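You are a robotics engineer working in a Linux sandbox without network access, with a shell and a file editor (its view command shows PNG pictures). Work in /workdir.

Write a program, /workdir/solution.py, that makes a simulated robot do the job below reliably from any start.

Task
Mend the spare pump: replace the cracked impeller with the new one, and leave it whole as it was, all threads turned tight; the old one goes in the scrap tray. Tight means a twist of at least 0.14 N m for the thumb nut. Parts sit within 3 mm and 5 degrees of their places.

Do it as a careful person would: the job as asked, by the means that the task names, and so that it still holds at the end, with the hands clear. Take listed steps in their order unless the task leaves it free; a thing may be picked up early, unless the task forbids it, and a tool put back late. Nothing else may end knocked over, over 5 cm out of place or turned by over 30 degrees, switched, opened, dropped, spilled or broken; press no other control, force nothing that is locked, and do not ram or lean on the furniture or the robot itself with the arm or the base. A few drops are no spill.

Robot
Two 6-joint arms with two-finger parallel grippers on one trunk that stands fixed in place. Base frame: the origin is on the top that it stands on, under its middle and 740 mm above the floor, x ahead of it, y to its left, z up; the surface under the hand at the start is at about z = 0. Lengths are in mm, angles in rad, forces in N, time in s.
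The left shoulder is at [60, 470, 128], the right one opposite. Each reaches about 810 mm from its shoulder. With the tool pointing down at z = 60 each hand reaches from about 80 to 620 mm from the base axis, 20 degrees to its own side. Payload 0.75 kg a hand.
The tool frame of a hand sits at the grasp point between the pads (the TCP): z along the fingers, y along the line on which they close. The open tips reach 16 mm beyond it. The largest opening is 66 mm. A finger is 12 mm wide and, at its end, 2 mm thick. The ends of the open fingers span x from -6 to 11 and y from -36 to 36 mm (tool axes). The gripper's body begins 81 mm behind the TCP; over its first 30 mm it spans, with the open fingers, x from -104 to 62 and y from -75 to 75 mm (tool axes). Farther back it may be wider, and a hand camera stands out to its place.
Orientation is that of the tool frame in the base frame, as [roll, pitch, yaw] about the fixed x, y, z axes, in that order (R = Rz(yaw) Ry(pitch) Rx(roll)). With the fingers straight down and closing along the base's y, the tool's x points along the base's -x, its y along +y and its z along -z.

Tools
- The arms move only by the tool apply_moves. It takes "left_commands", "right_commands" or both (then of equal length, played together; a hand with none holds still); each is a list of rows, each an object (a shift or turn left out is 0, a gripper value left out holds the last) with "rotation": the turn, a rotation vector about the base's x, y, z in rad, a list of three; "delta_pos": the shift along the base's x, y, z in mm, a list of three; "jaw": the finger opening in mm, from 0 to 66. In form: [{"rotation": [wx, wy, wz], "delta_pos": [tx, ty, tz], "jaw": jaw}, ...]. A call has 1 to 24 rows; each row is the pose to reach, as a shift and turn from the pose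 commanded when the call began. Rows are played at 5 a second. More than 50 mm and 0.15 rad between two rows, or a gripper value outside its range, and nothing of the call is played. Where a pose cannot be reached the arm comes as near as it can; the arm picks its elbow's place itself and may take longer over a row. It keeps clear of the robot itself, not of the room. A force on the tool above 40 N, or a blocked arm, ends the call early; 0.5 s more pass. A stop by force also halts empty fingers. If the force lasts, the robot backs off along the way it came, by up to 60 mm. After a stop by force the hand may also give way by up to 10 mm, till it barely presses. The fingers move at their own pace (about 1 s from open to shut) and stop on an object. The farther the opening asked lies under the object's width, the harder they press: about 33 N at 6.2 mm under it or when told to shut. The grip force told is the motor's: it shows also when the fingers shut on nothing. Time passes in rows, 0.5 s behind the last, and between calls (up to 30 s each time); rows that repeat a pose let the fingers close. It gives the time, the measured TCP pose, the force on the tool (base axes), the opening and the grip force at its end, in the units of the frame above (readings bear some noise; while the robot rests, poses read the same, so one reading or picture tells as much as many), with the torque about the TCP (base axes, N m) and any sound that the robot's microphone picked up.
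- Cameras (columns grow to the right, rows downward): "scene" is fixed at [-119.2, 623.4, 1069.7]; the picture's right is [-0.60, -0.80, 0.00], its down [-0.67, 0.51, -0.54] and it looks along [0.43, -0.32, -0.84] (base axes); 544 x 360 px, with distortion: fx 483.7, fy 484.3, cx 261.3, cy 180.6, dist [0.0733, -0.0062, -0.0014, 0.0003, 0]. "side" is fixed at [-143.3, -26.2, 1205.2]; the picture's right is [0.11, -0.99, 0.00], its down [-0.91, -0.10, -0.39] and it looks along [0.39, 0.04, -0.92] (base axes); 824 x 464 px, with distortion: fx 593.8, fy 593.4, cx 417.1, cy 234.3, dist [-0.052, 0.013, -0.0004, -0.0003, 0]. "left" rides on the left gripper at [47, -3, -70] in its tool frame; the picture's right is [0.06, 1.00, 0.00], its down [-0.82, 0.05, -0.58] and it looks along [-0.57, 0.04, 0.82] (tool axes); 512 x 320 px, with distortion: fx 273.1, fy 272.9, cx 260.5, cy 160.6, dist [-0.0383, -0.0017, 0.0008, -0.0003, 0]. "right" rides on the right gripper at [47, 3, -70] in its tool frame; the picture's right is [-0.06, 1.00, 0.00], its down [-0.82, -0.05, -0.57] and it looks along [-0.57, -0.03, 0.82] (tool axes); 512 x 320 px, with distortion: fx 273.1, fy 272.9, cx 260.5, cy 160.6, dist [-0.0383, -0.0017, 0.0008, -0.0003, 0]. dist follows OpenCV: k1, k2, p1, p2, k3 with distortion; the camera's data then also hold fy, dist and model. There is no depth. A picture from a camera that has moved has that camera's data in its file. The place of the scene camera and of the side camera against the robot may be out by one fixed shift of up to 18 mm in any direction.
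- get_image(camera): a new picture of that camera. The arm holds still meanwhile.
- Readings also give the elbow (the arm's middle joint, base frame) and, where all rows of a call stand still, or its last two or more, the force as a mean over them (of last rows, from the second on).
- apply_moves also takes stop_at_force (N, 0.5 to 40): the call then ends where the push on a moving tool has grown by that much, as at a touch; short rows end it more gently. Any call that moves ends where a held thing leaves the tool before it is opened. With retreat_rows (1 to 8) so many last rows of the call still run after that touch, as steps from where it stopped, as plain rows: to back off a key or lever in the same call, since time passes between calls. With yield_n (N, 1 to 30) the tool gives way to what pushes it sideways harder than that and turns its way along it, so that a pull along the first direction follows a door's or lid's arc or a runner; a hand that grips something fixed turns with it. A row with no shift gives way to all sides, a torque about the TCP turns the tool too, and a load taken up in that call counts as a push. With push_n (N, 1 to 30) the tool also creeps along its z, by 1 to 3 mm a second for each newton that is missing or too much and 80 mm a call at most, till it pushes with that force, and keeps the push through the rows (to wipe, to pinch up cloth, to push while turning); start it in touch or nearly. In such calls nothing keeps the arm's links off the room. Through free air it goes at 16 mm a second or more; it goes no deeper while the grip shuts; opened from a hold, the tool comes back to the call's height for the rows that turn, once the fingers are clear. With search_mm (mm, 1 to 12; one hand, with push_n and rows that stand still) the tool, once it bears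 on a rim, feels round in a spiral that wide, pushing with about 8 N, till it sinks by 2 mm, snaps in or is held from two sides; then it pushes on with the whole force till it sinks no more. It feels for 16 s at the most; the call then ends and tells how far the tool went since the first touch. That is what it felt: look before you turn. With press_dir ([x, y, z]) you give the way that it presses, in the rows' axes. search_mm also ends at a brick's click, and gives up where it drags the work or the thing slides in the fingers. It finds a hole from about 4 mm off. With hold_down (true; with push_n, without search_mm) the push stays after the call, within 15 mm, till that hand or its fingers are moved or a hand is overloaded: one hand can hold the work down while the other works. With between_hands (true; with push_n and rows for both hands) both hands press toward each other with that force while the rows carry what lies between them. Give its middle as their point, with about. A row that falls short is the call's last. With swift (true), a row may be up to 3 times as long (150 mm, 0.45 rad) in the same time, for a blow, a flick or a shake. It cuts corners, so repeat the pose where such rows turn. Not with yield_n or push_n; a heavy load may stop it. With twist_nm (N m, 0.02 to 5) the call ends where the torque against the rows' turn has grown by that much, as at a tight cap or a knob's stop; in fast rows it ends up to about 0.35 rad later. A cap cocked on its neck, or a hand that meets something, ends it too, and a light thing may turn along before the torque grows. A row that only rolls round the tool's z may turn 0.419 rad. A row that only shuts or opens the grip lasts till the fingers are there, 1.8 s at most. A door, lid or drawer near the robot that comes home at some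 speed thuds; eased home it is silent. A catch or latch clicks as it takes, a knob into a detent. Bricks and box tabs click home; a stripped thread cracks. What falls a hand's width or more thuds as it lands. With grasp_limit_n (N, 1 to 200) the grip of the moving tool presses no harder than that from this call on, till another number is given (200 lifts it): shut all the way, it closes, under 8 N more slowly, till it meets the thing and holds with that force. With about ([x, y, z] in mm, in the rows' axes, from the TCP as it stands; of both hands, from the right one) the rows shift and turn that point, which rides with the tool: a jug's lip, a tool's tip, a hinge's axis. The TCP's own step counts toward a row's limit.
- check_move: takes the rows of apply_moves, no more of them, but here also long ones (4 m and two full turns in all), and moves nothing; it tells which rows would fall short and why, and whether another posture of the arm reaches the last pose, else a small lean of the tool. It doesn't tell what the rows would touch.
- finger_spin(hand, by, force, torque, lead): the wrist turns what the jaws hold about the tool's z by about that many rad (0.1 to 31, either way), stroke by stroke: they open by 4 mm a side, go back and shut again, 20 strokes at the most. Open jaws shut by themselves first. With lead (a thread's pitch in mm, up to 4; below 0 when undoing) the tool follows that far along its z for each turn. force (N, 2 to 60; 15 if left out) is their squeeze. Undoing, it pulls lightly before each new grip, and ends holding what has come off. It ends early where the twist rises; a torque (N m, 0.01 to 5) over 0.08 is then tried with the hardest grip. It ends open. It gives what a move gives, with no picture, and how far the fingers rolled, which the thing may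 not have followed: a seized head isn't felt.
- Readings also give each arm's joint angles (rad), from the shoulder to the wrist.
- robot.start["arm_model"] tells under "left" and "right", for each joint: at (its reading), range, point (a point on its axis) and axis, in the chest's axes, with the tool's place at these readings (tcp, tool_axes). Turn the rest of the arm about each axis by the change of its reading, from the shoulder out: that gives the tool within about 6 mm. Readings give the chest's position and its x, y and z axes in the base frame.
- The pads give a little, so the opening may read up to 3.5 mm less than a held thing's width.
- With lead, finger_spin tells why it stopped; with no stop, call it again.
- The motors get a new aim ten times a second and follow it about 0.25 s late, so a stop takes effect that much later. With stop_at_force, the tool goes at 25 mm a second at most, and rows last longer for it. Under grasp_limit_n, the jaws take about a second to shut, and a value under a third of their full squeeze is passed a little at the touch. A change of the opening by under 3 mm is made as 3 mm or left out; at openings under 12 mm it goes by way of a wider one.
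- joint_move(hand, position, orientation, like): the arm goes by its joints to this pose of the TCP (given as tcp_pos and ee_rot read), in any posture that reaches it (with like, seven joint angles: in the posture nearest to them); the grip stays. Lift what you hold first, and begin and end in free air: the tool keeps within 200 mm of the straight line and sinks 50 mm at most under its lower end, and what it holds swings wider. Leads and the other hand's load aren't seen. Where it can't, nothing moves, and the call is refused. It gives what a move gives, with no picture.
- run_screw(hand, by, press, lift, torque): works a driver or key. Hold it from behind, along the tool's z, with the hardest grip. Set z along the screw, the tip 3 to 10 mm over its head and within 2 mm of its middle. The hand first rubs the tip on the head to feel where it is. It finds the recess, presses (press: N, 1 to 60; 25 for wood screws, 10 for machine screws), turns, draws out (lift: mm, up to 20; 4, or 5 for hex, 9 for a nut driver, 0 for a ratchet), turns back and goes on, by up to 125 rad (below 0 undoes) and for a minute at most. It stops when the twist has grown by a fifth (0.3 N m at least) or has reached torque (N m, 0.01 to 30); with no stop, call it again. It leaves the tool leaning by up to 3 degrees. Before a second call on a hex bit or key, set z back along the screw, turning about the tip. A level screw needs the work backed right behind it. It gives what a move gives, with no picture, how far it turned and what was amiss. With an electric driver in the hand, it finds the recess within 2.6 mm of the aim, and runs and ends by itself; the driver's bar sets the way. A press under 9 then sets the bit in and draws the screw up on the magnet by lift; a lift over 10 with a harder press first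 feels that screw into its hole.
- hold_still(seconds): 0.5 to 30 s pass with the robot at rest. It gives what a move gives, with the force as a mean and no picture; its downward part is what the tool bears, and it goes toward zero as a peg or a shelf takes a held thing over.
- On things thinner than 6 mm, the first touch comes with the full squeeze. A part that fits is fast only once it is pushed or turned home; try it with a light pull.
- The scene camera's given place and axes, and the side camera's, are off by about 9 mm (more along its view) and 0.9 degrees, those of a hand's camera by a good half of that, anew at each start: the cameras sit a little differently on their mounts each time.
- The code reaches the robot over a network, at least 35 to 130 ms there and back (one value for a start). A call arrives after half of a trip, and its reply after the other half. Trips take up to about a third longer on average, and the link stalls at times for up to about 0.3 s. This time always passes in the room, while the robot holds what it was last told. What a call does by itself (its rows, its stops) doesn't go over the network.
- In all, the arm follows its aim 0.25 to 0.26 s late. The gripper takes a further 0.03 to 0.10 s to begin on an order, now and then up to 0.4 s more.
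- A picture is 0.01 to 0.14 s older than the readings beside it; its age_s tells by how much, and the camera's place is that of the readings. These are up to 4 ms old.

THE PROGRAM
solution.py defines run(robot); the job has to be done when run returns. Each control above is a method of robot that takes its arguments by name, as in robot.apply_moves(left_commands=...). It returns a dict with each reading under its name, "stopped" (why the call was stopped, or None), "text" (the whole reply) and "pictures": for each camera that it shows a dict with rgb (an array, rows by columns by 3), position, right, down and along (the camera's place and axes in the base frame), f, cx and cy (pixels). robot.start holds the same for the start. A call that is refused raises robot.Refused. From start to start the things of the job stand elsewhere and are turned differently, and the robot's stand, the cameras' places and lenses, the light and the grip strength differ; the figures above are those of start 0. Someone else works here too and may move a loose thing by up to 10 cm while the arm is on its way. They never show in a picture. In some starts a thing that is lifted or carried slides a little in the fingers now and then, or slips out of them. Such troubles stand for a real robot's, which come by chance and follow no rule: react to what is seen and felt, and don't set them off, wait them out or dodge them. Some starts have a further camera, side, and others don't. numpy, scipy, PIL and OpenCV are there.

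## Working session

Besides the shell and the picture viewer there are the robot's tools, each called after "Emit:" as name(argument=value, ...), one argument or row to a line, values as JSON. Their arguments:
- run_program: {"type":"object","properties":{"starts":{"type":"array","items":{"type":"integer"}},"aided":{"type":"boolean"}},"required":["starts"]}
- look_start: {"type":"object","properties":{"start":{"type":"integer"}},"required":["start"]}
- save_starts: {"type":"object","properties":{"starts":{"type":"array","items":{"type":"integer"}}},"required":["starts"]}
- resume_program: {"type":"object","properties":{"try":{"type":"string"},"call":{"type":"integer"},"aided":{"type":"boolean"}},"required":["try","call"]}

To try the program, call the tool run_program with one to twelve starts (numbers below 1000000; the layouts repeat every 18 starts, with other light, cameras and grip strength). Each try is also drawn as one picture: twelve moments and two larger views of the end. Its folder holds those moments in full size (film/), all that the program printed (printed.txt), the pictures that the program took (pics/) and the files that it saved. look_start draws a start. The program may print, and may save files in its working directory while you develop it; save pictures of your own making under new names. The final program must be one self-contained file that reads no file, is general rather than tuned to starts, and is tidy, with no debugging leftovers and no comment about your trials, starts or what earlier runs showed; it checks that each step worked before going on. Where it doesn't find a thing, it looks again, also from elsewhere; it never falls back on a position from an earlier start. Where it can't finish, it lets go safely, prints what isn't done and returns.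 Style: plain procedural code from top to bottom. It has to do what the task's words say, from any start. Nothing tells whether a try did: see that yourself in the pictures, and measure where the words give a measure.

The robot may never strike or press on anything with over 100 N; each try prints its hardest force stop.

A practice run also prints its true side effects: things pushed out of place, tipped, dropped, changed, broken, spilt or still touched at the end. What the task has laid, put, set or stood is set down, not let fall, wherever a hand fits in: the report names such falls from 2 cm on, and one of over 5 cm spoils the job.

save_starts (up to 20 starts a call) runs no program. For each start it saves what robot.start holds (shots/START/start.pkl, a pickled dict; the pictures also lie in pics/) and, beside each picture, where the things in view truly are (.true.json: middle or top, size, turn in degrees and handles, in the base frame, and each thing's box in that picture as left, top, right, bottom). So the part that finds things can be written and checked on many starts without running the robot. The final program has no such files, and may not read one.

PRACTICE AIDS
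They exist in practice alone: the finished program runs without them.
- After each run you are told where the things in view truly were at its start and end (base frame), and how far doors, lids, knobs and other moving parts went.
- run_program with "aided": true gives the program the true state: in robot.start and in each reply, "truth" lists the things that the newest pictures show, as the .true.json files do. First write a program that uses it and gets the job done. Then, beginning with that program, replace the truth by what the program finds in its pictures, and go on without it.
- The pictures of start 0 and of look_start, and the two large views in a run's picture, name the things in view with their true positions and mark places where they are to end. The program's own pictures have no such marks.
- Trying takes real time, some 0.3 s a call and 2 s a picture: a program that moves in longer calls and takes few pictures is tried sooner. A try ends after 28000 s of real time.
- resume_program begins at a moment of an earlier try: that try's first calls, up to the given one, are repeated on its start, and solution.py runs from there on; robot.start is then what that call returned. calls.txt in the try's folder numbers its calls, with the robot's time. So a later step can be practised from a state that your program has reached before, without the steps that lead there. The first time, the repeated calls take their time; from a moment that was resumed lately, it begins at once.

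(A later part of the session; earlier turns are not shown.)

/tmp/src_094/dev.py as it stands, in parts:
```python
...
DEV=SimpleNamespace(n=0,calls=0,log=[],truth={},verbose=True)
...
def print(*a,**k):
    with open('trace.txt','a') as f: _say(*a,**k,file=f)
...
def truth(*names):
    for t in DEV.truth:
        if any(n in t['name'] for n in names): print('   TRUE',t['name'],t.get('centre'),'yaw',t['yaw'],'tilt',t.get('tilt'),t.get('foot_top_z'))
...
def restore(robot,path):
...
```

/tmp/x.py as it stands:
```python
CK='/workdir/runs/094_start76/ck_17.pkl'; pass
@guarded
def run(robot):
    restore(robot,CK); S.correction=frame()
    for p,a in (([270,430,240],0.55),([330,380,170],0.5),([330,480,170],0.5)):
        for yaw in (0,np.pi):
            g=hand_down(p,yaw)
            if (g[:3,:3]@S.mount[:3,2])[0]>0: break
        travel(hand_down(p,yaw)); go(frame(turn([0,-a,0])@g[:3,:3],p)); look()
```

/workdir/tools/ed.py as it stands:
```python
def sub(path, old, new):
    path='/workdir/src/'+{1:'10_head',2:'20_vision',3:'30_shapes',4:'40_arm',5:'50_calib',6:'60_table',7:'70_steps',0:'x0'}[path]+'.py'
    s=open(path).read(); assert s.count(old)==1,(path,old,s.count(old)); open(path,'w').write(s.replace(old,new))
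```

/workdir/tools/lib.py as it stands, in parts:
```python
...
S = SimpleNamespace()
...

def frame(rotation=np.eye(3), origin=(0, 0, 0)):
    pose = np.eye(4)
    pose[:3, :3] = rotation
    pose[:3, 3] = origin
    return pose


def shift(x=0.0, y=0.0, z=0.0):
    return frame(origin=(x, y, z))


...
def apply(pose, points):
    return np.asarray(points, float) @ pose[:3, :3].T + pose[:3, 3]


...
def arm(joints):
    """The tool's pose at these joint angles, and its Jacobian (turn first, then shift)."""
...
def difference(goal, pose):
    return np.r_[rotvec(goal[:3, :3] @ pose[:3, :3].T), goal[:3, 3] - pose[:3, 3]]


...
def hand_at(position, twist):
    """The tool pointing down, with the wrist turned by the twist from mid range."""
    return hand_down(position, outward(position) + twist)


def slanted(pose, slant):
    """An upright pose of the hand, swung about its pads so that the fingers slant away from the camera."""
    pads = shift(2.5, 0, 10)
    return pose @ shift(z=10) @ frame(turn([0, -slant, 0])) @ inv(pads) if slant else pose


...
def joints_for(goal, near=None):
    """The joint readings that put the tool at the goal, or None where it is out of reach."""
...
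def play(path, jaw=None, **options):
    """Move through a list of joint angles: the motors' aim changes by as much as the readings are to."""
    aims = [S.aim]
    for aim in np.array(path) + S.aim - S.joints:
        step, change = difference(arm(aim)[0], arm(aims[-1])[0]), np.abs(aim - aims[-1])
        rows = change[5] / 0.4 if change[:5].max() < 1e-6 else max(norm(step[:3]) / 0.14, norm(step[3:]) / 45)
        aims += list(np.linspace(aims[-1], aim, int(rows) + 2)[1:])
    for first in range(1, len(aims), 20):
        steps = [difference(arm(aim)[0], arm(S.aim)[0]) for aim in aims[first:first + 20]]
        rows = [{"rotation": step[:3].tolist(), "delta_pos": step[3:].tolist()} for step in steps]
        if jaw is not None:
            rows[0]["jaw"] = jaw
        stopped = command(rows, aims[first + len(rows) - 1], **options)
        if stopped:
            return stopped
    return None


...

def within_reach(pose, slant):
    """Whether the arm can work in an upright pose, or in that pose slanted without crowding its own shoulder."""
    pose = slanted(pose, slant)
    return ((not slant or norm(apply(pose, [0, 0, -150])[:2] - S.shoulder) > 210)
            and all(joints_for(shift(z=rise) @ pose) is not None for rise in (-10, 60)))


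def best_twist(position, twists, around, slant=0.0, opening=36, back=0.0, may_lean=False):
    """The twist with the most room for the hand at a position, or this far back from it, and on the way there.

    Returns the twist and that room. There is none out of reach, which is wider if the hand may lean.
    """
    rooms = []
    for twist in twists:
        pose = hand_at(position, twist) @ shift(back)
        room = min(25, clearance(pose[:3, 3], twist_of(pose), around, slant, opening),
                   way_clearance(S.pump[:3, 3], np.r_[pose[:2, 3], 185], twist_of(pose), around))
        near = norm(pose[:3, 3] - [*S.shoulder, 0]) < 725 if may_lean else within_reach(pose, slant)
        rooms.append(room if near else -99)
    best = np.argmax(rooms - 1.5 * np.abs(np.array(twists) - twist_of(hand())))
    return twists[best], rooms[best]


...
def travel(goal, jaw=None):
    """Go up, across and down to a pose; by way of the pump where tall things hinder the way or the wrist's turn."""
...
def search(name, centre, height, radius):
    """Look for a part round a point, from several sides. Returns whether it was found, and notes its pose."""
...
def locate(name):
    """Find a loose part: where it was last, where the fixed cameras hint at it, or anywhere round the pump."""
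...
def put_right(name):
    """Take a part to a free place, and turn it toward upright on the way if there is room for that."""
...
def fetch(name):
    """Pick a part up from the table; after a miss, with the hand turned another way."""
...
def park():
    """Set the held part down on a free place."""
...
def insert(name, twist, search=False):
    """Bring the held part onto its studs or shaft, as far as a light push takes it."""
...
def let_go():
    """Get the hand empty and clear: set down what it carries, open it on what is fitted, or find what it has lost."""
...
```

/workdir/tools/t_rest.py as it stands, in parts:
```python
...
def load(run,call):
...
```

```bash
cd /workdir && cat src/dev.py src/x0.py src/x1.py src/x6.py src/x8.py tools/mk.sh build.sh; cat src/30_shapes.py | sed -n 50,106p
```

```text
# ================================================================ DEV
import pickle, time as _time, os, traceback
np.set_printoptions(precision=2, suppress=True, linewidth=200)
DEV=SimpleNamespace(n=0,calls=0,log=[],truth={},verbose=True)
_say=print
def print(*a,**k):
    with open('trace.txt','a') as f: _say(*a,**k,file=f)
class Spy:
    def __init__(s,robot): s._r=robot; s.start=robot.start; s.Refused=robot.Refused
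    def __getattr__(s,name):
        f=getattr(s._r,name)
        def g(**kw):
            r=f(**kw); DEV.calls+=1
            if name=='get_image': DEV.pic=r['pictures'][kw['camera']]
            if r.get('truth') is not None: DEV.truth=r['truth']
            extra=[l for l in r['text'].split('\n') if not l.startswith(('time:','left_','right_','chest','taken','left joints allow'))]
            extra=[l for l in extra if 'changed by as much as was asked' not in l and not l.startswith('stops so far')]
            if extra: print('   #%d'%DEV.calls,name,'|',' / '.join(extra))
            return r
        return g
def truth(*names):
    for t in DEV.truth:
        if any(n in t['name'] for n in names): print('   TRUE',t['name'],t.get('centre'),'yaw',t['yaw'],'tilt',t.get('tilt'),t.get('foot_top_z'))
def status(tag=''):
    h=hand(); r=S.reply
    print('   #%d t%.0f'%(DEV.calls,r['time']),tag,'hand',apply(inv(S.pump),h[:3,3]),'lean',np.degrees(h[:2,2]),'yaw%.1f'%np.degrees(hand_yaw(h)),'F',r['left_force'],'Tz',r['left_ft_torque'][2],'jaw',r['left_opening'],'lead',difference(true_pose(S.aim),h)[3:].round(1))
def state(): return {k:v for k,v in vars(S).items() if k not in('robot',)}
def checkpoint(name):
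    pickle.dump((state(),DEV.calls),open('ck_%s.pkl'%name,'wb')); print('CK',name,end=' ')
def restore(robot,path):
    st,DEV.calls=pickle.load(open(path,'rb')); vars(S).update(st); S.robot=Spy(robot)
    if 'left_opening' in robot.start: read(robot.start)
    import json,glob
    from PIL import Image
    S.robot.start=dict(robot.start,pictures={},left_tcp_pos=[300,400,310])
    for f in glob.glob(os.path.dirname(path)+'/pics/000_*.png'):
        S.robot.start['pictures'][f.split('_')[-1][:-4]]=dict(json.load(open(f[:-4]+'.json')),rgb=np.array(Image.open(f).convert('RGB')))
    if 'open' not in st: S.open=np.ones(TABLE.shape[:2],bool)
    S.open=S.open&(norm(np.maximum(TABLE,0),axis=2)>=50); S.posts=S.posts+[(-40,0,25,600)]+[(x,y,0,600) for x,y,_ in TABLE[-1,::5]]
    if 'snapped' not in st: S.snapped=False
    if 'wood' not in st: S.wood=np.array([5.15,0.58,0.07])
    if 'aim' not in st: S.aim=S.joints+SAG; S.sag=SAG; S.fallen=set()
_look=look
def look():
    v=_look(); v.call=DEV.calls
    DEV.log.append(dict(call=DEV.calls,pic=DEV.pic,state=pickle.loads(pickle.dumps({k:x for k,x in state().items() if k not in('reply','sightings','model','room','views','posts')})),fits=[],truth=DEV.truth))
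    return v
_fit_shape=fit_shape
def fit_shape(view,shape,pose,slack,others=(),reaches=(6,4,3,2),prior=None):
    p,q=_fit_shape(view,shape,pose,slack,others,reaches,prior)
    if DEV.log and getattr(view,'call',None)==DEV.log[-1]['call'] and reaches[-1]<=2:
        DEV.log[-1]['fits'].append((q,edges_in_view(view,shape,p,others)[1].astype(np.float32),inv(view.pose)@p))
    return p,q
_fit_pump=fit_pump
def fit_pump(view,pose,*a,**k):
    p,q=_fit_pump(view,pose,*a,**k); d=difference(p@shift(z=120),pose@shift(z=120))
    if DEV.verbose: print('   #%d pump fit %.2f'%(DEV.calls,q),np.degrees(d[:3]),d[3:])
    return p,q
def finish():
    pickle.dump(DEV.log,open('log.pkl','wb'))
def guarded(f):
    def run(robot):
        DEV.log=[]; DEV.calls=0
        try: f(robot)
        except Exception as e: print(traceback.format_exc()); _say('EXC at',DEV.calls,repr(e))
        finish()
    return run
def _trace(name,show=lambda r:'',ck=False):
    f=globals()[name]
    def g(*a,**k):
        if ck:
            checkpoint('%d'%DEV.calls); print('==',name,*[x for x in a if isinstance(x,str)],S.held or '')
            if name=='find_again': print('SLIP',a[0],'at',(hand()@S.grip)[:3,3],'rel',(inv(S.pump)@hand()@S.grip)[:2,3])
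        r=f(*a,**k)
        if not ck: status('%s%s %s'%(name,tuple(np.round(x,2).item() for x in a if isinstance(x,(int,float))),show(r)))
        return r
    globals()[name]=g
for _n in ('unscrew','park','pull_off','scrap','push_on','screw_on','tighten','find_again','put_right','let_go'): _trace(_n,ck=True)
for _n in ('line_up','roll'): _trace(_n,lambda r:r or '')
for _n in ('lower_to','grasp','feel_down','comes_off'): _trace(_n,lambda r:np.round(float(r),1))
def _quiet(name,show):
    f=globals()[name]
    def g(*a,**k):
        r=f(*a,**k)
        if not DEV.mute: print('   #%d'%DEV.calls,name,*show(r,*a))
        return r
    globals()[name]=g
_quiet('fit_grip',lambda r,v:(S.held,'share %.2f'%r,S.grip[:3,3],'tilt',np.degrees(S.grip[:2,2]),'yaw %.1f'%np.degrees(heading(inv(S.grip)))))
_quiet('fit_resting',lambda r,v,n,p,*a:(n,'share %.2f'%r[1],r[0][:3,3],'moved',middle_of(n,r[0])-middle_of(n,p[0]),'tilt %.0f yaw %.1f'%(np.degrees(tilt_of(r[0])),np.degrees(heading(r[0])))))
_quiet('on_seat',lambda r,n:(n,'rise',r,'shares',np.array([f[0] for f in DEV.log[-1]['fits']])))
_quiet('tray_in',lambda r,v:(len(v),None if r is None else (r[:2,3],'%.0f'%np.degrees(heading(r)))))

DEV.mute=False
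_lp=likely_places
def likely_places(*a):
    DEV.mute=True; r=_lp(*a); DEV.mute=False; print('   likely',a[1],[p[:2] for p in r[:4]]); return r
_quiet('hinted_places',lambda r,n,l:('yellow',[p[:2].tolist() for p in r]))
_quiet('way_to_shift',lambda r,n:(np.array(r),))
_fi=Failed.__init__
def _finit(s,*a):
    _fi(s,*a)
    if not isinstance(s,Slipped): print('   #%d FAILED'%DEV.calls,*a,'<-',' '.join(f.name for f in traceback.extract_stack()[-7:-1] if f.name!='g'))
Failed.__init__=_finit
_run=run
@guarded
def run(robot):
    _run(Spy(robot))
_move=move
def move(*a,**k):
    r=_move(*a,**k)
    if traceback.extract_stack()[-2].name=='press': status('press T%s'%S.reply['left_ft_torque'])
    return r
@guarded
def run(robot):
    restore(robot,CK)
    DEV.verbose=False
    for name in NAMES:
        see_through(push_on,name); truth('cap','new imp')
    for k in range(ROUNDS):
        pull_off('cap'); print('snapped',S.snapped); park(); see_through(push_on,'cap'); truth('cap','new imp')
@guarded
def run(robot):
    restore(robot,CK); S.correction=frame()
    for p,a in (([270,430,240],0.55),([330,380,170],0.5),([330,480,170],0.5)):
        for yaw in (0,np.pi):
            g=hand_down(p,yaw)
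            if (g[:3,:3]@S.mount[:3,2])[0]>0: break
        travel(hand_down(p,yaw)); go(frame(turn([0,-a,0])@g[:3,:3],p)); look()
#!/bin/bash
# mk.sh XFILE RUN CK [extra python]
( echo "CK='/workdir/runs/$2/ck_$3.pkl'; ${4:-pass}"; cat /workdir/src/$1.py ) > /tmp/x.py; /workdir/build.sh /tmp/x.py
#!/bin/bash
# usage: build.sh [experiment file]
cd /workdir
if [ -z "$1" ]; then cat src/[0-9]*.py > solution.py; else cat src/[0-9]*.py src/dev.py src/x0.py $1 > solution.py; fi
cat src/[0-9]*.py > tools/lib.py
python3 -m py_compile solution.py
    here = frame()
    return [("drum", here, 7.58, 0, 10.5), ("bottom", here, 7.58, 0, 56), ("sides", here, 7.58, 1, 9.5, 6 + 4 * lying),
            ("top", here, 6.2, 12, 48) if lying else ("top", here, 7.58, 10, 56)]


def impeller_shape(lying=False):
    here = frame()
    shape = [("drum", here, 25, 0, 3), ("top", here, 25, 3, 60), ("bottom", here, 25, 0 if lying else 0.8, 60),
             ("drum", here, 8.4, 0, 21.5), ("ring", here, 8.4, 21.5, 30), ("sides", here, 8.4, 13, 20, 4)]
    for quarter in range(4):
        vane = spin(quarter * np.pi / 2)
        shape += [("block", vane, (8, -1.17, 1), (25, 1.17, 12.7)), ("line", vane, (3, -2.4, 22), (3, 2.4, 22), 4)]
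        shape += [("line", vane, (3, -2.4, 0), (3, 2.4, 0), 4)] * lying
        shape += [("line", vane, (10, side, 12.7), (24, side, 12.7), 6) for side in (-1.17, 1.17)]
    return shape


# For each part: its seat on the pump, its size and symmetry; the TCP's height over its underside in the grip, its
# width there and the opening to come with; how far over its seat it meets its stud or shaft, how far over it
# a light push leaves it, and the push that takes it home.
# For when it has fallen: the height of its middle, its usual tilts (angle, height of the middle over the table),
# and its holds (greatest tilt, opening to come with, points of which the pads take the highest).
IMPELLER = dict(shape=impeller_shape(), seat=shift(z=85), radius=25, height=22, symmetry=4,
                grip=30, width=15.3, jaw=30, entry=28.5, rest=17.5, push=35,
                lying=impeller_shape(True), middle=1.5, tilts=[(2.39, 20.8), (2.64, 22), (np.pi, 20.5)],
                holds=[(0.8, 35, [(0, 0, 20.5)]), (np.pi, 64, [(0, 0, 1.5)])])
CAP = dict(shape=cap_shape(), seat=shift(z=107.6), radius=8, height=12, symmetry=60,
           grip=17.5, width=13.7, jaw=28, entry=5.9, rest=1.5, push=30,
           lying=cap_shape(True), middle=6, tilts=[(np.pi / 2, 7.6), (np.pi, 6)],
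           holds=[(np.pi, 31, [(0, 0, 6)])], bored=False)
HOUSING = dict(shape=housing_shape(), seat=shift(z=DECK), radius=62, height=68, symmetry=1,
               grip=63, width=22.7, jaw=38, entry=49.5, rest=1.5, push=13,
               lying=housing_shape(True), middle=24, tilts=[],
               holds=[(1.9, 42, [(0, 0, 55)]), (np.pi, 34, [stud_pose(index, 26)[:3, 3] for index in range(3)])])
NUT = dict(shape=nut_shape(), radius=11, height=16, symmetry=60,
           grip=22, width=19.4, jaw=31, entry=8.8, rest=THREAD, push=10,
           lying=nut_shape(True), middle=11, tilts=[(0.88, 12.1), (np.pi / 2, 10.3), (np.pi, 5)],
           holds=[(np.pi, 36, [(0, 0, 11)])], bored=True)
NUTS = ["first nut", "second nut", "third nut"]
SMALL = ["cap", *NUTS]
PARTS = {name: SimpleNamespace(**values, hull=hull(values["shape"])) for name, values in [
    ("old impeller", IMPELLER), ("new impeller", IMPELLER), ("cap", CAP), ("housing", HOUSING),
    *[(name, dict(NUT, seat=stud_pose(index, NUT_SEAT))) for index, name in enumerate(NUTS)]]}
STAND = stand_shape()


def pump_shape(without=None):
    """The stand with the parts that are on it now."""
    parts = [placed(PARTS[name].shape, pose) for name, pose in S.fitted.items() if name != without]
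    return sum(parts, STAND)


def finger_corners(opening, side):
    """Corners of a finger's outline from the hand camera: outer edge, tip and far edge."""
    corners = np.array([(15.1, 15.4, -15), (9.1, 1.6, TIP), (9.1, 0, TIP), (-0.8, -0.1, TIP), (-12, 3, -15)])
    return (corners + [0, opening / 2, 0]) * [1, side, 1]
```

```bash
cd /workdir && cat > src/x9.py <<'EOF'
import re
@guarded
def run(robot):
    restore(robot,CK); S.correction=frame(); DEV.verbose=False
    out=-0.95
    u=np.array([np.cos(out),np.sin(out)])
    first=True
    for twist in np.linspace(-2.7,2.7,9):
        travel(hand_at([*(S.shoulder+260*u),200],twist))
        now=arm(S.aim)[0]
        for slant in (0,0.39,0.78,-0.31,-0.63):
            res=[]
            # rows: come down at r=260, then go inward
            radii=np.arange(260,70,-10)
            rows=[]; 
            for r in radii:
                pose=slanted(hand_at([*(S.shoulder+r*u),30],twist),slant)
                j=joints_for(pose)
                if j is None: break
                d=difference(arm(j)[0],now); rows.append({"rotation":d[:3].tolist(),"delta_pos":d[3:].tolist()})
            rep=robot.check_move(left_commands=rows)
            if first: print(rep); first=False
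            print('twist %.2f slant %.2f ik to %d'%(twist,slant,radii[len(rows)-1]),rep['text'][:260].replace('\n',' / '))
EOF
tools/mk.sh x9 097_start4013 315
```

```text
(no output)
```

Emit:
resume_program(
  try="097_start4013",
  call=315,
)

```text
start 4013: the program ran to its end; ended at 545 s after 5 calls; force stops 0; side effects: none; picture: runs/098_start4013/film.png
truly, at the start (base frame, mm): new impeller middle [153.0, 279.0, 11.0], turned -108.0 degrees; pump housing middle [145.0, 150.0, 117.0], turned -90.0 degrees; thumb nut middle [198.0, 150.0, 132.0], turned -90.0 degrees; thumb nut middle [130.0, 194.0, 132.0], turned -90.0 degrees; thumb nut middle [130.0, 106.0, 132.0], turned -90.0 degrees; scrap top [135.0, -70.0, 4.0], turned -90.0 degrees; leaflet middle [385.0, 322.0, 133.0], turned -95.0 degrees
truly, at the end (base frame, mm): new impeller middle [153.0, 279.0, 11.0], turned -108.0 degrees; pump housing middle [283.0, 21.0, 34.0], turned -79.0 degrees; thumb nut middle [12.0, 149.0, 8.0], turned 136.0 degrees; thumb nut middle [23.0, 233.0, 8.0], turned 30.0 degrees; thumb nut middle [225.0, 284.0, 8.0], turned -45.0 degrees; cracked impeller middle [126.0, -47.0, 15.0], turned -69.0 degrees; scrap top [135.0, -70.0, 4.0], turned -90.0 degrees; leaflet middle [385.0, 322.0, 133.0], turned -95.0 degrees; scrap tray middle [135.0, -70.0, 14.0], turned -90.0 degrees
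EXC at 317 Refused('the rows must be a list of 1 to 24 entries')
```

```bash
cd /workdir && cut -c1-700 runs/098_start4013/trace.txt; python3 - <<'EOF'
import pickle,numpy as np,sys
sys.path.insert(0,'tools')
st,_=pickle.load(open('runs/097_start4013/ck_315.pkl','rb'))
print(st['limits'],st['shoulder'],st['offsets'])
print(st['model'])
EOF
```

```text
   #316 t542 roll(3.5,)  hand [  -8.3  -110.96  250.23] lean [ 0.09 -0.69] yaw126.2 F [0.6, -4.5, 0.5] Tz -0.02 jaw 30.2 lead [0.5 2.4 9.2]
{'stopped': None, 'text': "left hand would fall short: row 12, 13, 14, 15, 16, 17, 18, 19 (row 12: the arm would meet the robot's body; short by 5.0 mm and 0.0 rad; no clear posture reaches the last pose from here)", 'left hand would fall short': "row 12, 13, 14, 15, 16, 17, 18, 19 (row 12: the arm would meet the robot's body; short by 5.0 mm and 0.0 rad; no clear posture reaches the last pose from here)", 'pictures': {}}
twist -2.70 slant 0.00 ik to 80 left hand would fall short: row 12, 13, 14, 15, 16, 17, 18, 19 (row 12: the arm would meet the robot's body; short by 5.0 mm and 0.0 rad; no clear posture reaches the last pose from here)
twist -2.70 slant 0.39 ik to 220 every row is in reach
Traceback (most recent call last):
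  File "solution.py", line 1955, in run
    try: f(robot)
         ~^^^^^^^
  File "solution.py", line 2017, in run
    rep=robot.check_move(left_commands=rows)
Refused: the rows must be a list of 1 to 24 entries

[[-2.95433  2.95433]
 [-1.71514  1.12173]
 [ 0.13491  3.00669]
 [-2.95433  2.95433]
 [-1.7326   2.09911]
 [-2.95433  2.95433]] [ 60. 470.] [ 0.00021485 -0.00205906 -0.00229632  0.00031849  0.00305784  0.06388163]
{'at': [0.6243, -0.26756, 0.00017, 1.60884, -0.00122, 1.8134, 0.62256], 'range': [[-3.05433, 3.05433], [-1.81514, 1.22173], [0.0, 0.0], [0.03491, 3.10669], [-3.05433, 3.05433], [-1.8326, 2.19911], [-3.05433, 3.05433]], 'point': [[60.0, 470.0, -48.0], [60.0, 470.0, 0.0], [60.0, 470.0, 0.0], [42.2, 482.8, 305.1], [200.2, 368.9, 350.6], [279.2, 312.0, 373.4], [278.2, 312.9, 268.6]], 'axis': [[0.0, 0.0, -1.0], [0.5846, 0.8113, 0.0], [0.0, 0.0, 0.0], [0.5846, 0.8113, 0.0], [-0.7901, 0.5693, -0.2275], [0.5844, 0.8115, 0.0011], [0.01, -0.0086, 0.9999]], 'slides': [False, False, False, False, False, False, False], 'tcp': [277.3, 313.7, 173.6], 'tool_axes': [[-1.0, 0.0007, 0.0092], [0.0007, 1.0, 0.0086], [-0.0092, 0.0086, -0.9999]]}
```

```bash
cd /workdir && cat > src/x9.py <<'EOF'
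import re
@guarded
def run(robot):
    restore(robot,CK); S.correction=frame(); DEV.verbose=False
    for out in (-0.95,):
      u=np.array([np.cos(out),np.sin(out)])
      for twist in np.linspace(-2.7,2.7,13):
        travel(hand_at([*(S.shoulder+240*u),200],twist))
        now=arm(S.aim)[0]
        line='twist %5.2f '%twist
        for slant,z in ((0,22),(0,30),(0,63),(0,120),(0.39,30),(0.78,30),(-0.31,30),(-0.63,30)):
            radii=[];rows=[]; 
            for r in [240,220]+list(np.arange(200,90,-5)):
                pose=slanted(hand_at([*(S.shoulder+r*u),z],twist),slant)
                j=joints_for(pose)
                if j is None: continue
                radii.append(r)
                d=difference(arm(j)[0],now); rows.append({"rotation":d[:3].tolist(),"delta_pos":d[3:].tolist()})
            if not rows: line+=' | s%.2f z%d  none   '%(slant,z); continue
            rep=robot.check_move(left_commands=rows)
            m=re.search(r'row (\d+)',rep['text'])
            line+=' | s%.2f z%d %s/%d'%(slant,z,radii[int(m.group(1))-1] if m else '  -',radii[-1])
        print(line)
EOF
tools/mk.sh x9 097_start4013 315
```

```text
(no output)
```

Emit:
resume_program(
  try="097_start4013",
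  call=315,
)

```text
start 4013: the program ran to its end; ended at 581 s after 129 calls; force stops 0; side effects: none; picture: runs/099_start4013/film.png
truly, at the start (base frame, mm): new impeller middle [153.0, 279.0, 11.0], turned -108.0 degrees; pump housing middle [145.0, 150.0, 117.0], turned -90.0 degrees; thumb nut middle [198.0, 150.0, 132.0], turned -90.0 degrees; thumb nut middle [130.0, 194.0, 132.0], turned -90.0 degrees; thumb nut middle [130.0, 106.0, 132.0], turned -90.0 degrees; scrap top [135.0, -70.0, 4.0], turned -90.0 degrees; leaflet middle [385.0, 322.0, 133.0], turned -95.0 degrees
truly, at the end (base frame, mm): new impeller middle [153.0, 279.0, 11.0], turned -108.0 degrees; pump housing middle [283.0, 21.0, 34.0], turned -79.0 degrees; shaft cap middle [237.0, 357.0, 6.0], turned 105.0 degrees; thumb nut middle [12.0, 149.0, 8.0], turned 136.0 degrees; thumb nut middle [23.0, 233.0, 8.0], turned 30.0 degrees; thumb nut middle [225.0, 284.0, 8.0], turned -45.0 degrees; cracked impeller middle [126.0, -47.0, 15.0], turned -69.0 degrees; scrap top [135.0, -70.0, 4.0], turned -90.0 degrees; leaflet middle [385.0, 322.0, 133.0], turned -95.0 degrees; scrap tray middle [135.0, -70.0, 14.0], turned -90.0 degrees
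```

```bash
cd /workdir && grep twist runs/099_start4013/trace.txt | cut -c1-220; python3 - <<'EOF'
import json,glob,numpy as np
for s in range(18):
    fs=glob.glob('shots/%d/pics/*scene.true.json'%s)+glob.glob('shots/%d/pics/*side.true.json'%s)
    out={}
    for f in fs:
        d=json.load(open(f))
        d=d if isinstance(d,list) else d.get('things',d)
        for t in d:
            if 'new imp' in t['name'] or 'housing' in t['name']: out[t['name']]=t.get('centre') or t.get('middle')
    p=out.get('new impeller')
    print(s,out, None if p is None else round(np.hypot(p[0]-60,p[1]-470)))
EOF
```

```text
twist -2.70  | s0.00 z22 150/95 | s0.00 z30 150/95 | s0.00 z63 135/95 | s0.00 z120   -/95 | s0.39 z30   -/220 | s0.78 z30  none    | s-0.31 z30 220/95 | s-0.63 z30 240/175
twist -2.25  | s0.00 z22 160/95 | s0.00 z30 160/95 | s0.00 z63 145/95 | s0.00 z120   -/95 | s0.39 z30 145/95 | s0.78 z30   -/150 | s-0.31 z30 170/95 | s-0.63 z30 200/95
twist -1.80  | s0.00 z22 155/95 | s0.00 z30 150/95 | s0.00 z63 140/95 | s0.00 z120   -/95 | s0.39 z30 150/95 | s0.78 z30 145/95 | s-0.31 z30 150/95 | s-0.63 z30 180/95
twist -1.35  | s0.00 z22 155/95 | s0.00 z30 155/95 | s0.00 z63 145/95 | s0.00 z120   -/95 | s0.39 z30 160/95 | s0.78 z30 190/95 | s-0.31 z30 150/95 | s-0.63 z30 145/95
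twist -0.90  | s0.00 z22 160/95 | s0.00 z30 160/95 | s0.00 z63 140/95 | s0.00 z120   -/95 | s0.39 z30 175/95 | s0.78 z30 220/95 | s-0.31 z30 140/95 | s-0.63 z30 125/95
twist -0.45  | s0.00 z22 145/95 | s0.00 z30 145/95 | s0.00 z63 130/95 | s0.00 z120   -/95 | s0.39 z30 190/110 | s0.78 z30 200/200 | s-0.31 z30 120/95 | s-0.63 z30 115/95
twist  0.00  | s0.00 z22 135/95 | s0.00 z30 135/95 | s0.00 z63 125/95 | s0.00 z120   -/95 | s0.39 z30 200/130 | s0.78 z30 240/240 | s-0.31 z30 115/95 | s-0.63 z30 115/95
twist  0.45  | s0.00 z22 150/95 | s0.00 z30 150/95 | s0.00 z63 135/95 | s0.00 z120   -/95 | s0.39 z30 175/110 | s0.78 z30 200/200 | s-0.31 z30 130/95 | s-0.63 z30 125/95
twist  0.90  | s0.00 z22 160/95 | s0.00 z30 160/95 | s0.00 z63 145/95 | s0.00 z120   -/95 | s0.39 z30 170/95 | s0.78 z30 200/95 | s-0.31 z30 145/95 | s-0.63 z30 130/95
twist  1.35  | s0.00 z22 150/95 | s0.00 z30 150/95 | s0.00 z63 140/95 | s0.00 z120   -/95 | s0.39 z30 150/95 | s0.78 z30 175/95 | s-0.31 z30 150/95 | s-0.63 z30 150/95
twist  1.80  | s0.00 z22 155/95 | s0.00 z30 155/95 | s0.00 z63 145/95 | s0.00 z120   -/95 | s0.39 z30 150/95 | s0.78 z30 135/95 | s-0.31 z30 160/95 | s-0.63 z30 195/95
twist  2.25  | s0.00 z22 155/95 | s0.00 z30 155/95 | s0.00 z63 140/95 | s0.00 z120   -/95 | s0.39 z30 135/95 | s0.78 z30 125/95 | s-0.31 z30 175/95 | s-0.63 z30 200/95
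twist  2.70  | s0.00 z22 145/95 | s0.00 z30 145/95 | s0.00 z63 130/95 | s0.00 z120   -/95 | s0.39 z30 120/95 | s0.78 z30   -/135 | s-0.31 z30 180/95 | s-0.63 z30 240/175
0 {'new impeller': [397.0, 198.0, 11.0], 'pump housing': [245.0, 200.0, 117.0]} 433
1 {'new impeller': [278.0, 148.0, 11.0], 'pump housing': [145.0, 150.0, 117.0]} 389
2 {'new impeller': [66.0, 134.0, 11.0], 'pump housing': [195.0, 100.0, 117.0]} 336
3 {'new impeller': [369.0, 162.0, 11.0], 'pump housing': [245.0, 200.0, 117.0]} 436
4 {'new impeller': [284.0, 312.0, 11.0], 'pump housing': [245.0, 150.0, 117.0]} 274
5 {'new impeller': [82.0, 283.0, 11.0], 'pump housing': [145.0, 150.0, 117.0]} 188
6 {'new impeller': [318.0, 285.0, 11.0], 'pump housing': [195.0, 100.0, 117.0]} 317
7 {'new impeller': [65.0, 297.0, 11.0], 'pump housing': [245.0, 150.0, 117.0]} 173
8 {'new impeller': [225.0, 276.0, 11.0], 'pump housing': [195.0, 100.0, 117.0]} 255
9 {'new impeller': [345.0, 28.0, 11.0], 'pump housing': [195.0, 50.0, 117.0]} 526
10 {'new impeller': [315.0, 383.0, 11.0], 'pump housing': [245.0, 150.0, 117.0]} 269
11 {'new impeller': [270.0, 343.0, 11.0], 'pump housing': [245.0, 200.0, 117.0]} 245
12 {'new impeller': [155.0, 324.0, 11.0], 'pump housing': [145.0, 150.0, 117.0]} 174
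13 {'new impeller': [10.0, 244.0, 11.0], 'pump housing': [145.0, 150.0, 117.0]} 231
14 {'new impeller': [305.0, 16.0, 11.0], 'pump housing': [145.0, 50.0, 117.0]} 516
15 {'new impeller': [181.0, 302.0, 11.0], 'pump housing': [145.0, 150.0, 117.0]} 207
16 {'new impeller': [122.0, 274.0, 11.0], 'pump housing': [145.0, 0.0, 117.0]} 206
17 {'new impeller': [153.0, 279.0, 11.0], 'pump housing': [145.0, 150.0, 117.0]} 212
```

```bash
cd /workdir/tools && cat > /tmp/e.py <<'EOF'
from ed import sub
sub(6,'''def within_reach(pose, slant):
    """Whether the arm can work in an upright pose, or in that pose slanted without crowding its own shoulder."""
    pose = slanted(pose, slant)
    return ((not slant or norm(apply(pose, [0, 0, -150])[:2] - S.shoulder) > 210)
            and all(joints_for(shift(z=rise) @ pose) is not None for rise in (-10, 60)))
''','''def within_reach(pose, slant, may_lean):
    """Whether the arm can work in an upright pose, slanted or leaned outward, without crowding its own shoulder."""
    pose = slanted(pose, slant)
    if pose[2, 3] < 110 and norm(apply(pose, [0, 0, -150])[:2] - S.shoulder) < (210 if slant else 166):
        return False
    if may_lean:
        return norm(pose[:3, 3] - [*S.shoulder, 0]) < 725
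    return all(joints_for(shift(z=rise) @ pose) is not None for rise in (-10, 60))
''')
sub(6,'''        near = norm(pose[:3, 3] - [*S.shoulder, 0]) < 725 if may_lean else within_reach(pose, slant)
        rooms.append(room if near else -99)
''','''        rooms.append(room if within_reach(pose, slant, may_lean) else -99)
''')
EOF
PYTHONPATH=. python3 /tmp/e.py; cd ..; grep -n within_reach src/*.py; tools/mk.sh x6 097_start4013 371 "NAMES=['new impeller']; ROUNDS=0"
```

```text
src/60_table.py:74:def within_reach(pose, slant, may_lean):
src/60_table.py:94:        rooms.append(room if within_reach(pose, slant, may_lean) else -99)
```

Emit:
resume_program(
  try="097_start4013",
  call=371,
)

```text
start 4013: the program ran to its end; ended at 745 s after 80 calls; force stops 0; side effects: none; picture: runs/100_start4013/film.png
truly, at the start (base frame, mm): new impeller middle [153.0, 279.0, 11.0], turned -108.0 degrees; pump housing middle [145.0, 150.0, 117.0], turned -90.0 degrees; thumb nut middle [198.0, 150.0, 132.0], turned -90.0 degrees; thumb nut middle [130.0, 194.0, 132.0], turned -90.0 degrees; thumb nut middle [130.0, 106.0, 132.0], turned -90.0 degrees; scrap top [135.0, -70.0, 4.0], turned -90.0 degrees; leaflet middle [385.0, 322.0, 133.0], turned -95.0 degrees
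truly, at the end (base frame, mm): new impeller middle [150.0, 150.0, 96.0], turned 180.0 degrees; pump housing middle [283.0, 21.0, 34.0], turned -79.0 degrees; shaft cap middle [237.0, 357.0, 6.0], turned 105.0 degrees; thumb nut middle [12.0, 149.0, 8.0], turned 136.0 degrees; thumb nut middle [23.0, 233.0, 8.0], turned 30.0 degrees; thumb nut middle [225.0, 284.0, 8.0], turned -45.0 degrees; cracked impeller middle [126.0, -47.0, 15.0], turned -69.0 degrees; scrap top [135.0, -70.0, 4.0], turned -90.0 degrees; scrap tray middle [135.0, -70.0, 14.0], turned -90.0 degrees; leaflet middle [385.0, 322.0, 133.0], turned -95.0 degrees
```

```bash
cd /workdir && cut -c1-200 runs/100_start4013/trace.txt; cat src/x4.py
```

```text
CK 371 == push_on new impeller 
   #373 t630 roll(1.31,)  hand [ -1.45 195.28 185.59] lean [0.11 0.05] yaw172.4 F [-0.5, 0.3, -1.6] Tz -0.02 jaw 30.0 lead [ 3.4 -2.3  5.8]
   #377 fit_resting new impeller share 0.97 [151.34 341.81  -0.09] moved [1.56 0.32 0.  ] tilt 0 yaw 67.6
CK 377 == put_right new impeller 
   #377 way_to_shift [20.02  2.7   0.39  0.39  0.39]
   #379 t640 roll(-5.07,)  hand [ 18.28 192.08 180.67] lean [-0.03  0.04] yaw105.8 F [-0.7, 0.0, -1.0] Tz -0.01 jaw 65.9 lead [ 2.7 -1.1  3.8]
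   #382 fit_resting new impeller share 0.88 [151.03 341.54  -0.03] moved [-0.31 -0.27  0.  ] tilt 0 yaw 67.1
   #385 t648 line_up(10, 1.0)  hand [  3.83 181.47  53.92] lean [-3.83 21.35] yaw99.9 F [-0.2, -0.5, 1.9] Tz 0.04 jaw 35.0 lead [ 2.5 -1.9 -2.3]
   #399 t668 feel_down(0.15,) -1.8 hand [-198.53   48.35   30.86] lean [15.98 15.05] yaw43.3 F [-2.0, -1.7, 11.0] Tz 0.05 jaw 15.6 lead [ 1.7 -3.  -2.7]
   #404 fit_resting new impeller share 0.99 [-49.52 201.64  -1.7 ] moved [-1.16  2.2  -0.  ] tilt 0 yaw 11.3
   #406 t677 roll(0.57,)  hand [-210.93   38.75  181.13] lean [ 0.13 -0.02] yaw10.8 F [0.4, 1.4, -2.2] Tz -0.01 jaw 65.5 lead [-0.3 -5.3  7.4]
   #409 fit_resting new impeller share 1.00 [-48.91 201.82  -1.6 ] moved [0.61 0.18 0.  ] tilt 0 yaw 11.2
   #413 t687 line_up()  hand [-198.58   51.42   42.68] lean [-0.01 -0.08] yaw11.6 F [-0.8, -1.2, 1.9] Tz 0.03 jaw 30.6 lead [ 0.6 -3.4 -1.3]
   #415 t689 lower_to(28.4,) 1.0 hand [-197.89   52.34   27.72] lean [0.08 0.13] yaw11.7 F [1.9, 0.3, 3.4] Tz 0.05 jaw 30.6 lead [-0.1 -4.2 -0.2]
   #416 t691 grasp() 1.0 hand [-198.32   52.08   27.72] lean [-0.04  0.06] yaw11.2 F [-0.9, 2.2, 5.8] Tz -0.01 jaw 15.2 lead [ 0.3 -4.  -0.2]
   #419 t695 roll(0.85,)  hand [-195.93   55.81  199.93] lean [ 0.17 -0.34] yaw-37.1 F [-0.7, -0.9, -1.3] Tz -0.04 jaw 15.2 lead [ 0.  -4.   7.2]
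   #422 fit_grip new impeller share 0.96 [-0.01  0.08 29.22] tilt [-0.07 -0.02] yaw 179.8
   #425 t704 line_up(30, 0.4)  hand [  0.03  -0.26 147.86] lean [0.14 0.04] yaw-0.5 F [0.1, -1.0, 2.3] Tz -0.01 jaw 15.2 lead [ 2.5 -1.  -0.8]
   #426 fit_grip new impeller share 0.94 [-0.06  0.08 28.98] tilt [ 0.42 -0.08] yaw 179.8
   #428 t708 line_up(30, 0.4)  hand [  0.53   0.22 147.9 ] lean [-0.47 -0.02] yaw-0.1 F [0.9, -3.1, 2.5] Tz 0.03 jaw 15.2 lead [ 2.5 -1.2 -0.8]
   #432 t713 feel_down(102.5,) 3.2 hand [  0.66  -0.05 134.71] lean [-0.28 -0.62] yaw-0.1 F [0.3, 0.4, 7.1] Tz -0.06 jaw 15.2 lead [ 2.4 -0.8 -4.9]
   #433 fit_grip new impeller share 0.94 [ 0.01  0.09 28.94] tilt [-0.12 -0.13] yaw 179.8
   #434 apply_moves | the left tool went since the first touch: [-0.1, -0.9, -7.3]
   #435 t731 feel_down(102.5,) -4.4 hand [  0.78  -0.38 127.05] lean [-0.34 -0.4 ] yaw-0.2 F [-1.8, 2.8, 14.3] Tz 0.0 jaw 15.2 lead [-0.  -0.  -2.6]
   #436 t732 press T[0.39, 0.18, 0.04] hand [  0.47  -0.55 126.53] lean [ 0.06 -0.46] yaw-0.2 F [-3.2, 5.7, 21.2] Tz 0.04 jaw 15.2 lead [ 0.   0.6 -5.1]
   #437 t733 press T[0.25, 0.1, 0.03] hand [  0.71  -0.69 126.64] lean [ 0.18 -0.67] yaw-0.1 F [-2.9, 5.4, 19.7] Tz 0.03 jaw 15.2 lead [-0.7  1.6 -8.2]
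   #438 t734 press T[0.05, 0.03, 0.01] hand [  0.7   -0.66 123.32] lean [ 0.02 -0.12] yaw-0.1 F [-0.9, 4.7, 17.6] Tz 0.01 jaw 15.2 lead [-1.1  2.5 -7.8]
   #439 t735 press T[0.22, 0.01, 0.01] hand [  0.67  -0.53 121.91] lean [ 0.05 -0.23] yaw-0.1 F [-1.4, 2.1, 20.7] Tz 0.01 jaw 15.2 lead [-1.3  3.1 -9.4]
   #440 t736 press T[0.22, 0.11, -0.01] hand [  0.63  -0.38 119.85] lean [ 0.05 -0.23] yaw-0.1 F [-2.0, 4.6, 21.6] Tz -0.01 jaw 15.2 lead [ -1.5   3.4 -10.3]
   #441 t737 press T[0.11, 0.09, 0.02] hand [  0.71  -0.35 116.8 ] lean [ 0.23 -0.06] yaw-0.2 F [0.0, 0.0, 18.8] Tz 0.02 jaw 15.2 lead [ -1.9   4.2 -10.2]
   #442 t738 press T[0.15, 0.05, -0.01] hand [  0.97  -0.61 114.48] lean [0.2  0.23] yaw-0.3 F [-0.8, 4.5, 27.8] Tz -0.01 jaw 15.2 lead [ -2.2   4.5 -10.9]
   #443 t739 press T[0.27, -0.05, 0.01] hand [  0.72  -0.66 114.47] lean [ 0.07 -0.28] yaw-0.4 F [-2.2, 3.5, 30.7] Tz 0.01 jaw 15.2 lead [ -2.    5.3 -12.6]
   #444 t740 press T[0.22, -0.12, 0.04] hand [  0.63  -0.35 114.2 ] lean [ 0.05 -0.23] yaw-0.4 F [-0.8, 2.8, 29.5] Tz 0.04 jaw 15.2 lead [ -2.3   5.5 -13.4]
   #445 t740 press T[-0.11, -0.04, 0.02] hand [  0.46  -0.4  114.2 ] lean [ 0.   -0.24] yaw-0.3 F [-2.9, 5.8, 29.5] Tz 0.02 jaw 15.2 lead [ -2.3   6.1 -14.7]
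   #446 t741 press T[0.09, 0.02, 0.04] hand [  0.46  -0.4  114.2 ] lean [ 0.   -0.24] yaw-0.3 F [-0.9, 3.5, 32.0] Tz 0.04 jaw 15.2 lead [ -2.7   7.  -16.1]
   #447 t742 press T[0.14, 0.09, 0.0] hand [  0.46  -0.4  114.2 ] lean [ 0.   -0.24] yaw-0.3 F [-0.9, 2.3, 37.3] Tz 0.0 jaw 15.2 lead [ -2.9   7.6 -17. ]
   #451 on_seat new impeller rise 0.286305162115994 shares [0.9  0.95 0.57 0.61 0.43 0.44 0.32 0.24 0.22]
@guarded
def run(robot):
    restore(robot,CK)
    DEV.verbose=False
    rng=np.random.default_rng(SEED); S.correction=frame()
    alive=list(NAMES)
    for k in range(ROUNDS):
        name=alive[0] if NAMES==NUTS else alive[k%len(alive)]
        try:
            if name in S.fitted: unscrew(name) if name in NUTS else pull_off(name)
            else: fetch(name)
            print('GOT',name)
            S.correction=S.at_pump
            start=hand(); end=over_seat(name,rng.uniform(-1,2.6) if name in NUTS else 0.9,PARTS[name].entry+14)
            u=rng.uniform(*RANGE); high=OVER_ALL+PARTS[name].grip
            if u<0.2: g=shift(z=rng.uniform(0,1)*(high-start[2,3]))@start
            else:
                f=min(1,(u-0.2)/0.5); p=start[:3,3]*(1-f)+end[:3,3]*f; p[2]=high if f<1 else rng.uniform(end[2,3],high)
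                g=hand_at(p,twist_of(end))
            if LOW=='tumble':
                p=np.array([350,130,0.]); g=hand_at([*p[:2],235],rng.choice([0,2.6,-2.6])+rng.uniform(-0.1,0.1)); travel(g)
                out=outward(p); a=rng.uniform(1.6,1.9); path=[S.joints]
                for u in np.linspace(0,1,16)[1:]:
                    j=joints_for(frame(turn([u*a*np.sin(out),-u*a*np.cos(out),0])@g[:3,:3],[*p[:2],235-u*30]),path[-1])
                    if j is None: break
                    path.append(j)
                play(path[1:]); status('tilt %.2f'%(a*len(path)/16))
            elif LOW:
                r,a=LOW[k%len(LOW)],rng.uniform(0,6.28)
                while min(abs(wrap(a-b)) for b in (*STUD_ANGLES,np.pi))<0.7: a=rng.uniform(0,6.28)
                p=apply(S.pump,[r*np.cos(a),r*np.sin(a),0]); p[2]=level_at(p)+PARTS[name].grip+12
                best=max(((*best_twist(p,np.linspace(-2.7,2.7,25),posts(),s)[::-1],s) for s in (0,0.39,0.78,-0.32,-0.63)))
                print('low',p,best); g=slanted(hand_at(p,best[1]),best[2])
            if LOW!='tumble': travel(leaned(g))
            at=(hand()@S.grip)[:3,3]; S.held=None
            way=rng.normal(size=3)*[5,5,0]
            if LOW=='tumble': set_jaw(66); play(path[::-1])
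            else: move(shift(*way)@hand(),3,jaw=PARTS[name].jaw)
            S.held=name
            print('TOSS',k,name,'from',at,'rel',apply(inv(S.pump),at))
            S.robot.hold_still(seconds=2.0)
            seen={}
            for cam in ('scene','left'):
                S.robot.get_image(camera=cam)
                for t in DEV.truth:
                    if {'cap':'cap','new impeller':'new imp'}.get(name,'thumb' if name in NUTS else name) in t['name']: seen[tuple(t['centre'])]=t.get('tilt')
            for c,tl in seen.items():
                if all(norm(np.array(c[:2])-middle_of(o,p)[:2])>8 for o,p in S.places.items() if o!=name): print('LAND',np.round(c),'rel',np.round(apply(inv(S.pump),c)),'tilt',tl)
            find_again(name)
        except Failed as e:
            print('drop',name,e)
            if not isinstance(e,Slipped): alive.remove(name)
            try: let_go()
            except Failed: pass
            S.held=None
            if not alive: break
```

```bash
cd /workdir && cat > src/x9.py <<'EOF'
@guarded
def run(robot):
    global way_to_shift, free_spot
    restore(robot,CK); S.correction=frame(); DEV.verbose=False
    name='new impeller'; w,f=way_to_shift,free_spot
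    for r,out in SPOTS:
        try:
            locate(name)
            way_to_shift=lambda n:(20,0,-0.5,-0.5,-0.5)
            free_spot=lambda *a:hand_at([*(S.shoulder+r*np.array([np.cos(out),np.sin(out)])),30],0)
            put_right(name)
            way_to_shift,free_spot=w,f
            S.robot.get_image(camera='left'); truth('new imp')
            print('PLACED',r,out)
            fetch(name); print('GOT'); park()
        except Failed as e:
            way_to_shift,free_spot=w,f
            print('NO',e); let_go()
EOF
tools/mk.sh x9 097_start4013 315 "SPOTS=[(150,-1.5),(140,-0.6),(135,-1.2),(128,-1.6),(125,-0.3)]"
```

```text
(no output)
```

Emit:
resume_program(
  try="097_start4013",
  call=315,
  aided=true,
)

```text
start 4013: the program ran to its end; ended at 985 s after 319 calls; force stops 2, the hardest at 46 N; side effects: none; picture: runs/101_start4013/film.png
truly, at the start (base frame, mm): new impeller middle [153.0, 279.0, 11.0], turned -108.0 degrees; pump housing middle [145.0, 150.0, 117.0], turned -90.0 degrees; thumb nut middle [198.0, 150.0, 132.0], turned -90.0 degrees; thumb nut middle [130.0, 194.0, 132.0], turned -90.0 degrees; thumb nut middle [130.0, 106.0, 132.0], turned -90.0 degrees; scrap top [135.0, -70.0, 4.0], turned -90.0 degrees; leaflet middle [385.0, 322.0, 133.0], turned -95.0 degrees
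truly, at the end (base frame, mm): new impeller middle [-46.0, 201.0, 11.0], turned -124.0 degrees; pump housing middle [283.0, 21.0, 34.0], turned -79.0 degrees; shaft cap middle [237.0, 357.0, 6.0], turned 105.0 degrees; thumb nut middle [12.0, 149.0, 8.0], turned 136.0 degrees; thumb nut middle [23.0, 233.0, 8.0], turned 30.0 degrees; thumb nut middle [225.0, 284.0, 8.0], turned -45.0 degrees; cracked impeller middle [126.0, -47.0, 15.0], turned -69.0 degrees; scrap top [135.0, -70.0, 4.0], turned -90.0 degrees; scrap tray middle [135.0, -70.0, 14.0], turned -90.0 degrees; leaflet middle [394.0, 321.0, 133.0], turned -95.0 degrees
```

```bash
cd /workdir && grep -v "roll(\|fit_resting\|line_up" runs/101_start4013/trace.txt | cut -c1-230
```

```text
CK 318 == put_right new impeller 
   #322 apply_moves | stopped in row 7 (left hand): the force on the tool passed its limit at 40 N (the readings are from after the stop); the commanded pose is now the measured one
   #322 FAILED the arm met something on its way <- run run put_right travel go
NO the arm met something on its way
CK 322 == let_go 
   #337 hinted_places yellow [[156.0, 336.0]]
   likely new impeller [array([149.63, 341.08])]
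CK 343 == put_right new impeller 
   #363 t617 feel_down(0.02,) 0.0 hand [ 36.62 232.54  29.17] lean [-22.66  15.56] yaw-34.7 F [1.0, -1.8, 7.6] Tz -0.01 jaw 15.6 lead [ 3.2 -3.4 -3.5]
   TRUE new impeller [179.0, 387.0, 11.0] yaw -92.0 tilt 0 [0.0, 22.0]
PLACED 140 -0.6
CK 372 == put_right new impeller 
   #372 way_to_shift [17.28  2.7   0.78  0.78  0.78]
   #395 t663 feel_down(0.2,) -1.3 hand [-205.47   40.94   28.91] lean [29.63 27.45] yaw42.9 F [0.4, 0.8, 8.4] Tz 0.08 jaw 15.6 lead [ 1.5 -4.6 -4.2]
   #412 t686 lower_to(28.7,) 1.0 hand [-204.06   47.34   28.05] lean [-0.19 -0.5 ] yaw11.6 F [-0.5, -0.4, 5.1] Tz 0.02 jaw 30.0 lead [ 0.1 -3.6 -2.9]
   #413 t687 grasp() 1.0 hand [-204.34   47.46   28.05] lean [-0.27 -0.47] yaw11.7 F [-0.1, 0.4, 7.1] Tz -0.03 jaw 15.2 lead [ 0.4 -3.7 -2.9]
GOT
CK 414 == park new impeller
   #422 t698 feel_down(0.0,) -1.5 hand [-196.56   47.4    27.81] lean [-0.81 -1.55] yaw17.2 F [0.2, 1.0, 12.0] Tz -0.05 jaw 15.2 lead [-0.3 -2.4 -4.2]
CK 430 == put_right new impeller 
   #449 apply_moves | stopped in row 3 (left hand): the force on the tool passed its limit at 46 N (the readings are from after the stop); the commanded pose is now the measured one
   #449 FAILED the arm met something on its way <- run run put_right set_down go
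NO the arm met something on its way
CK 449 == let_go new impeller
CK 450 == park new impeller
   #458 t749 feel_down(0.0,) -0.3 hand [-201.13   39.71   29.27] lean [ 8.24 25.83] yaw-107.9 F [-1.4, -2.5, 8.7] Tz -0.05 jaw 15.6 lead [-1.1  1.6 -2.9]
CK 466 == put_right new impeller 
   #487 t786 feel_down(0.02,) 0.8 hand [-93.42 178.18  30.57] lean [ 0.8  27.58] yaw-91.3 F [-0.3, -2.6, 12.1] Tz 0.0 jaw 15.8 lead [ 0.1 -1.9 -6.6]
   TRUE new impeller [55.0, 336.0, 11.0] yaw -140.0 tilt 0 [0.0, 22.0]
PLACED 128 -1.6
CK 496 == put_right new impeller 
   #496 way_to_shift [10.53  0.   -0.63 -0.63 -0.63]
   #518 t828 feel_down(0.1,) -1.5 hand [-204.58   31.08   26.71] lean [12.39 31.02] yaw-111.9 F [-0.6, -1.4, 6.9] Tz -0.01 jaw 15.8 lead [-0.4 -3.5 -4.1]
   #536 t852 lower_to(28.51,) 1.0 hand [-202.05   41.75   29.08] lean [ 0.08 -0.18] yaw-69.4 F [-0.4, -0.1, 2.5] Tz 0.02 jaw 29.6 lead [ 0.4 -3.5 -2.1]
   #537 t853 grasp() 1.0 hand [-201.7    41.82   28.48] lean [ 0.13 -0.08] yaw-69.5 F [-0.9, 1.2, 4.8] Tz 0.02 jaw 15.2 lead [ 0.  -3.6 -1.5]
GOT
CK 538 == park new impeller
   #545 t862 feel_down(-0.0,) -1.1 hand [-196.32   50.46   28.85] lean [-0.1  -0.66] yaw-60.0 F [-0.2, -0.8, 7.3] Tz 0.01 jaw 15.2 lead [-0.7 -2.1 -2.5]
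CK 551 == put_right new impeller 
   #572 t900 feel_down(0.04,) 1.1 hand [ 44.61 277.79  30.86] lean [-25.92   8.21] yaw-17.0 F [2.6, -0.1, 9.9] Tz 0.05 jaw 15.6 lead [-1.2 -2.3 -4.7]
   TRUE new impeller [187.0, 431.0, 11.0] yaw -52.0 tilt 0 [0.0, 22.0]
PLACED 125 -0.3
CK 581 == put_right new impeller 
   #581 way_to_shift [2.42 2.47 0.78 0.78 0.78]
   #603 t947 feel_down(0.18,) -1.1 hand [-205.9    39.38   29.52] lean [29.48 26.95] yaw42.8 F [-2.0, 0.1, 8.3] Tz 0.07 jaw 15.4 lead [ 2.5 -2.4 -3.9]
   #621 t970 lower_to(28.83,) 1.0 hand [-200.66   46.32   29.08] lean [-0.13 -0.39] yaw-44.6 F [0.1, -0.9, 3.2] Tz 0.03 jaw 30.0 lead [-0.2 -2.8 -2.2]
   #622 t972 grasp() 1.0 hand [-200.08   46.95   27.9 ] lean [ 0.   -0.07] yaw-44.5 F [0.4, 3.5, 6.7] Tz 0.01 jaw 15.2 lead [-0.8 -3.4 -1. ]
GOT
CK 623 == park new impeller
   #630 t981 feel_down(0.0,) -0.8 hand [-194.76   48.8    28.29] lean [0.21 0.1 ] yaw-34.4 F [0.4, 0.7, 8.9] Tz -0.05 jaw 15.2 lead [-0.4 -2.5 -3.4]
```

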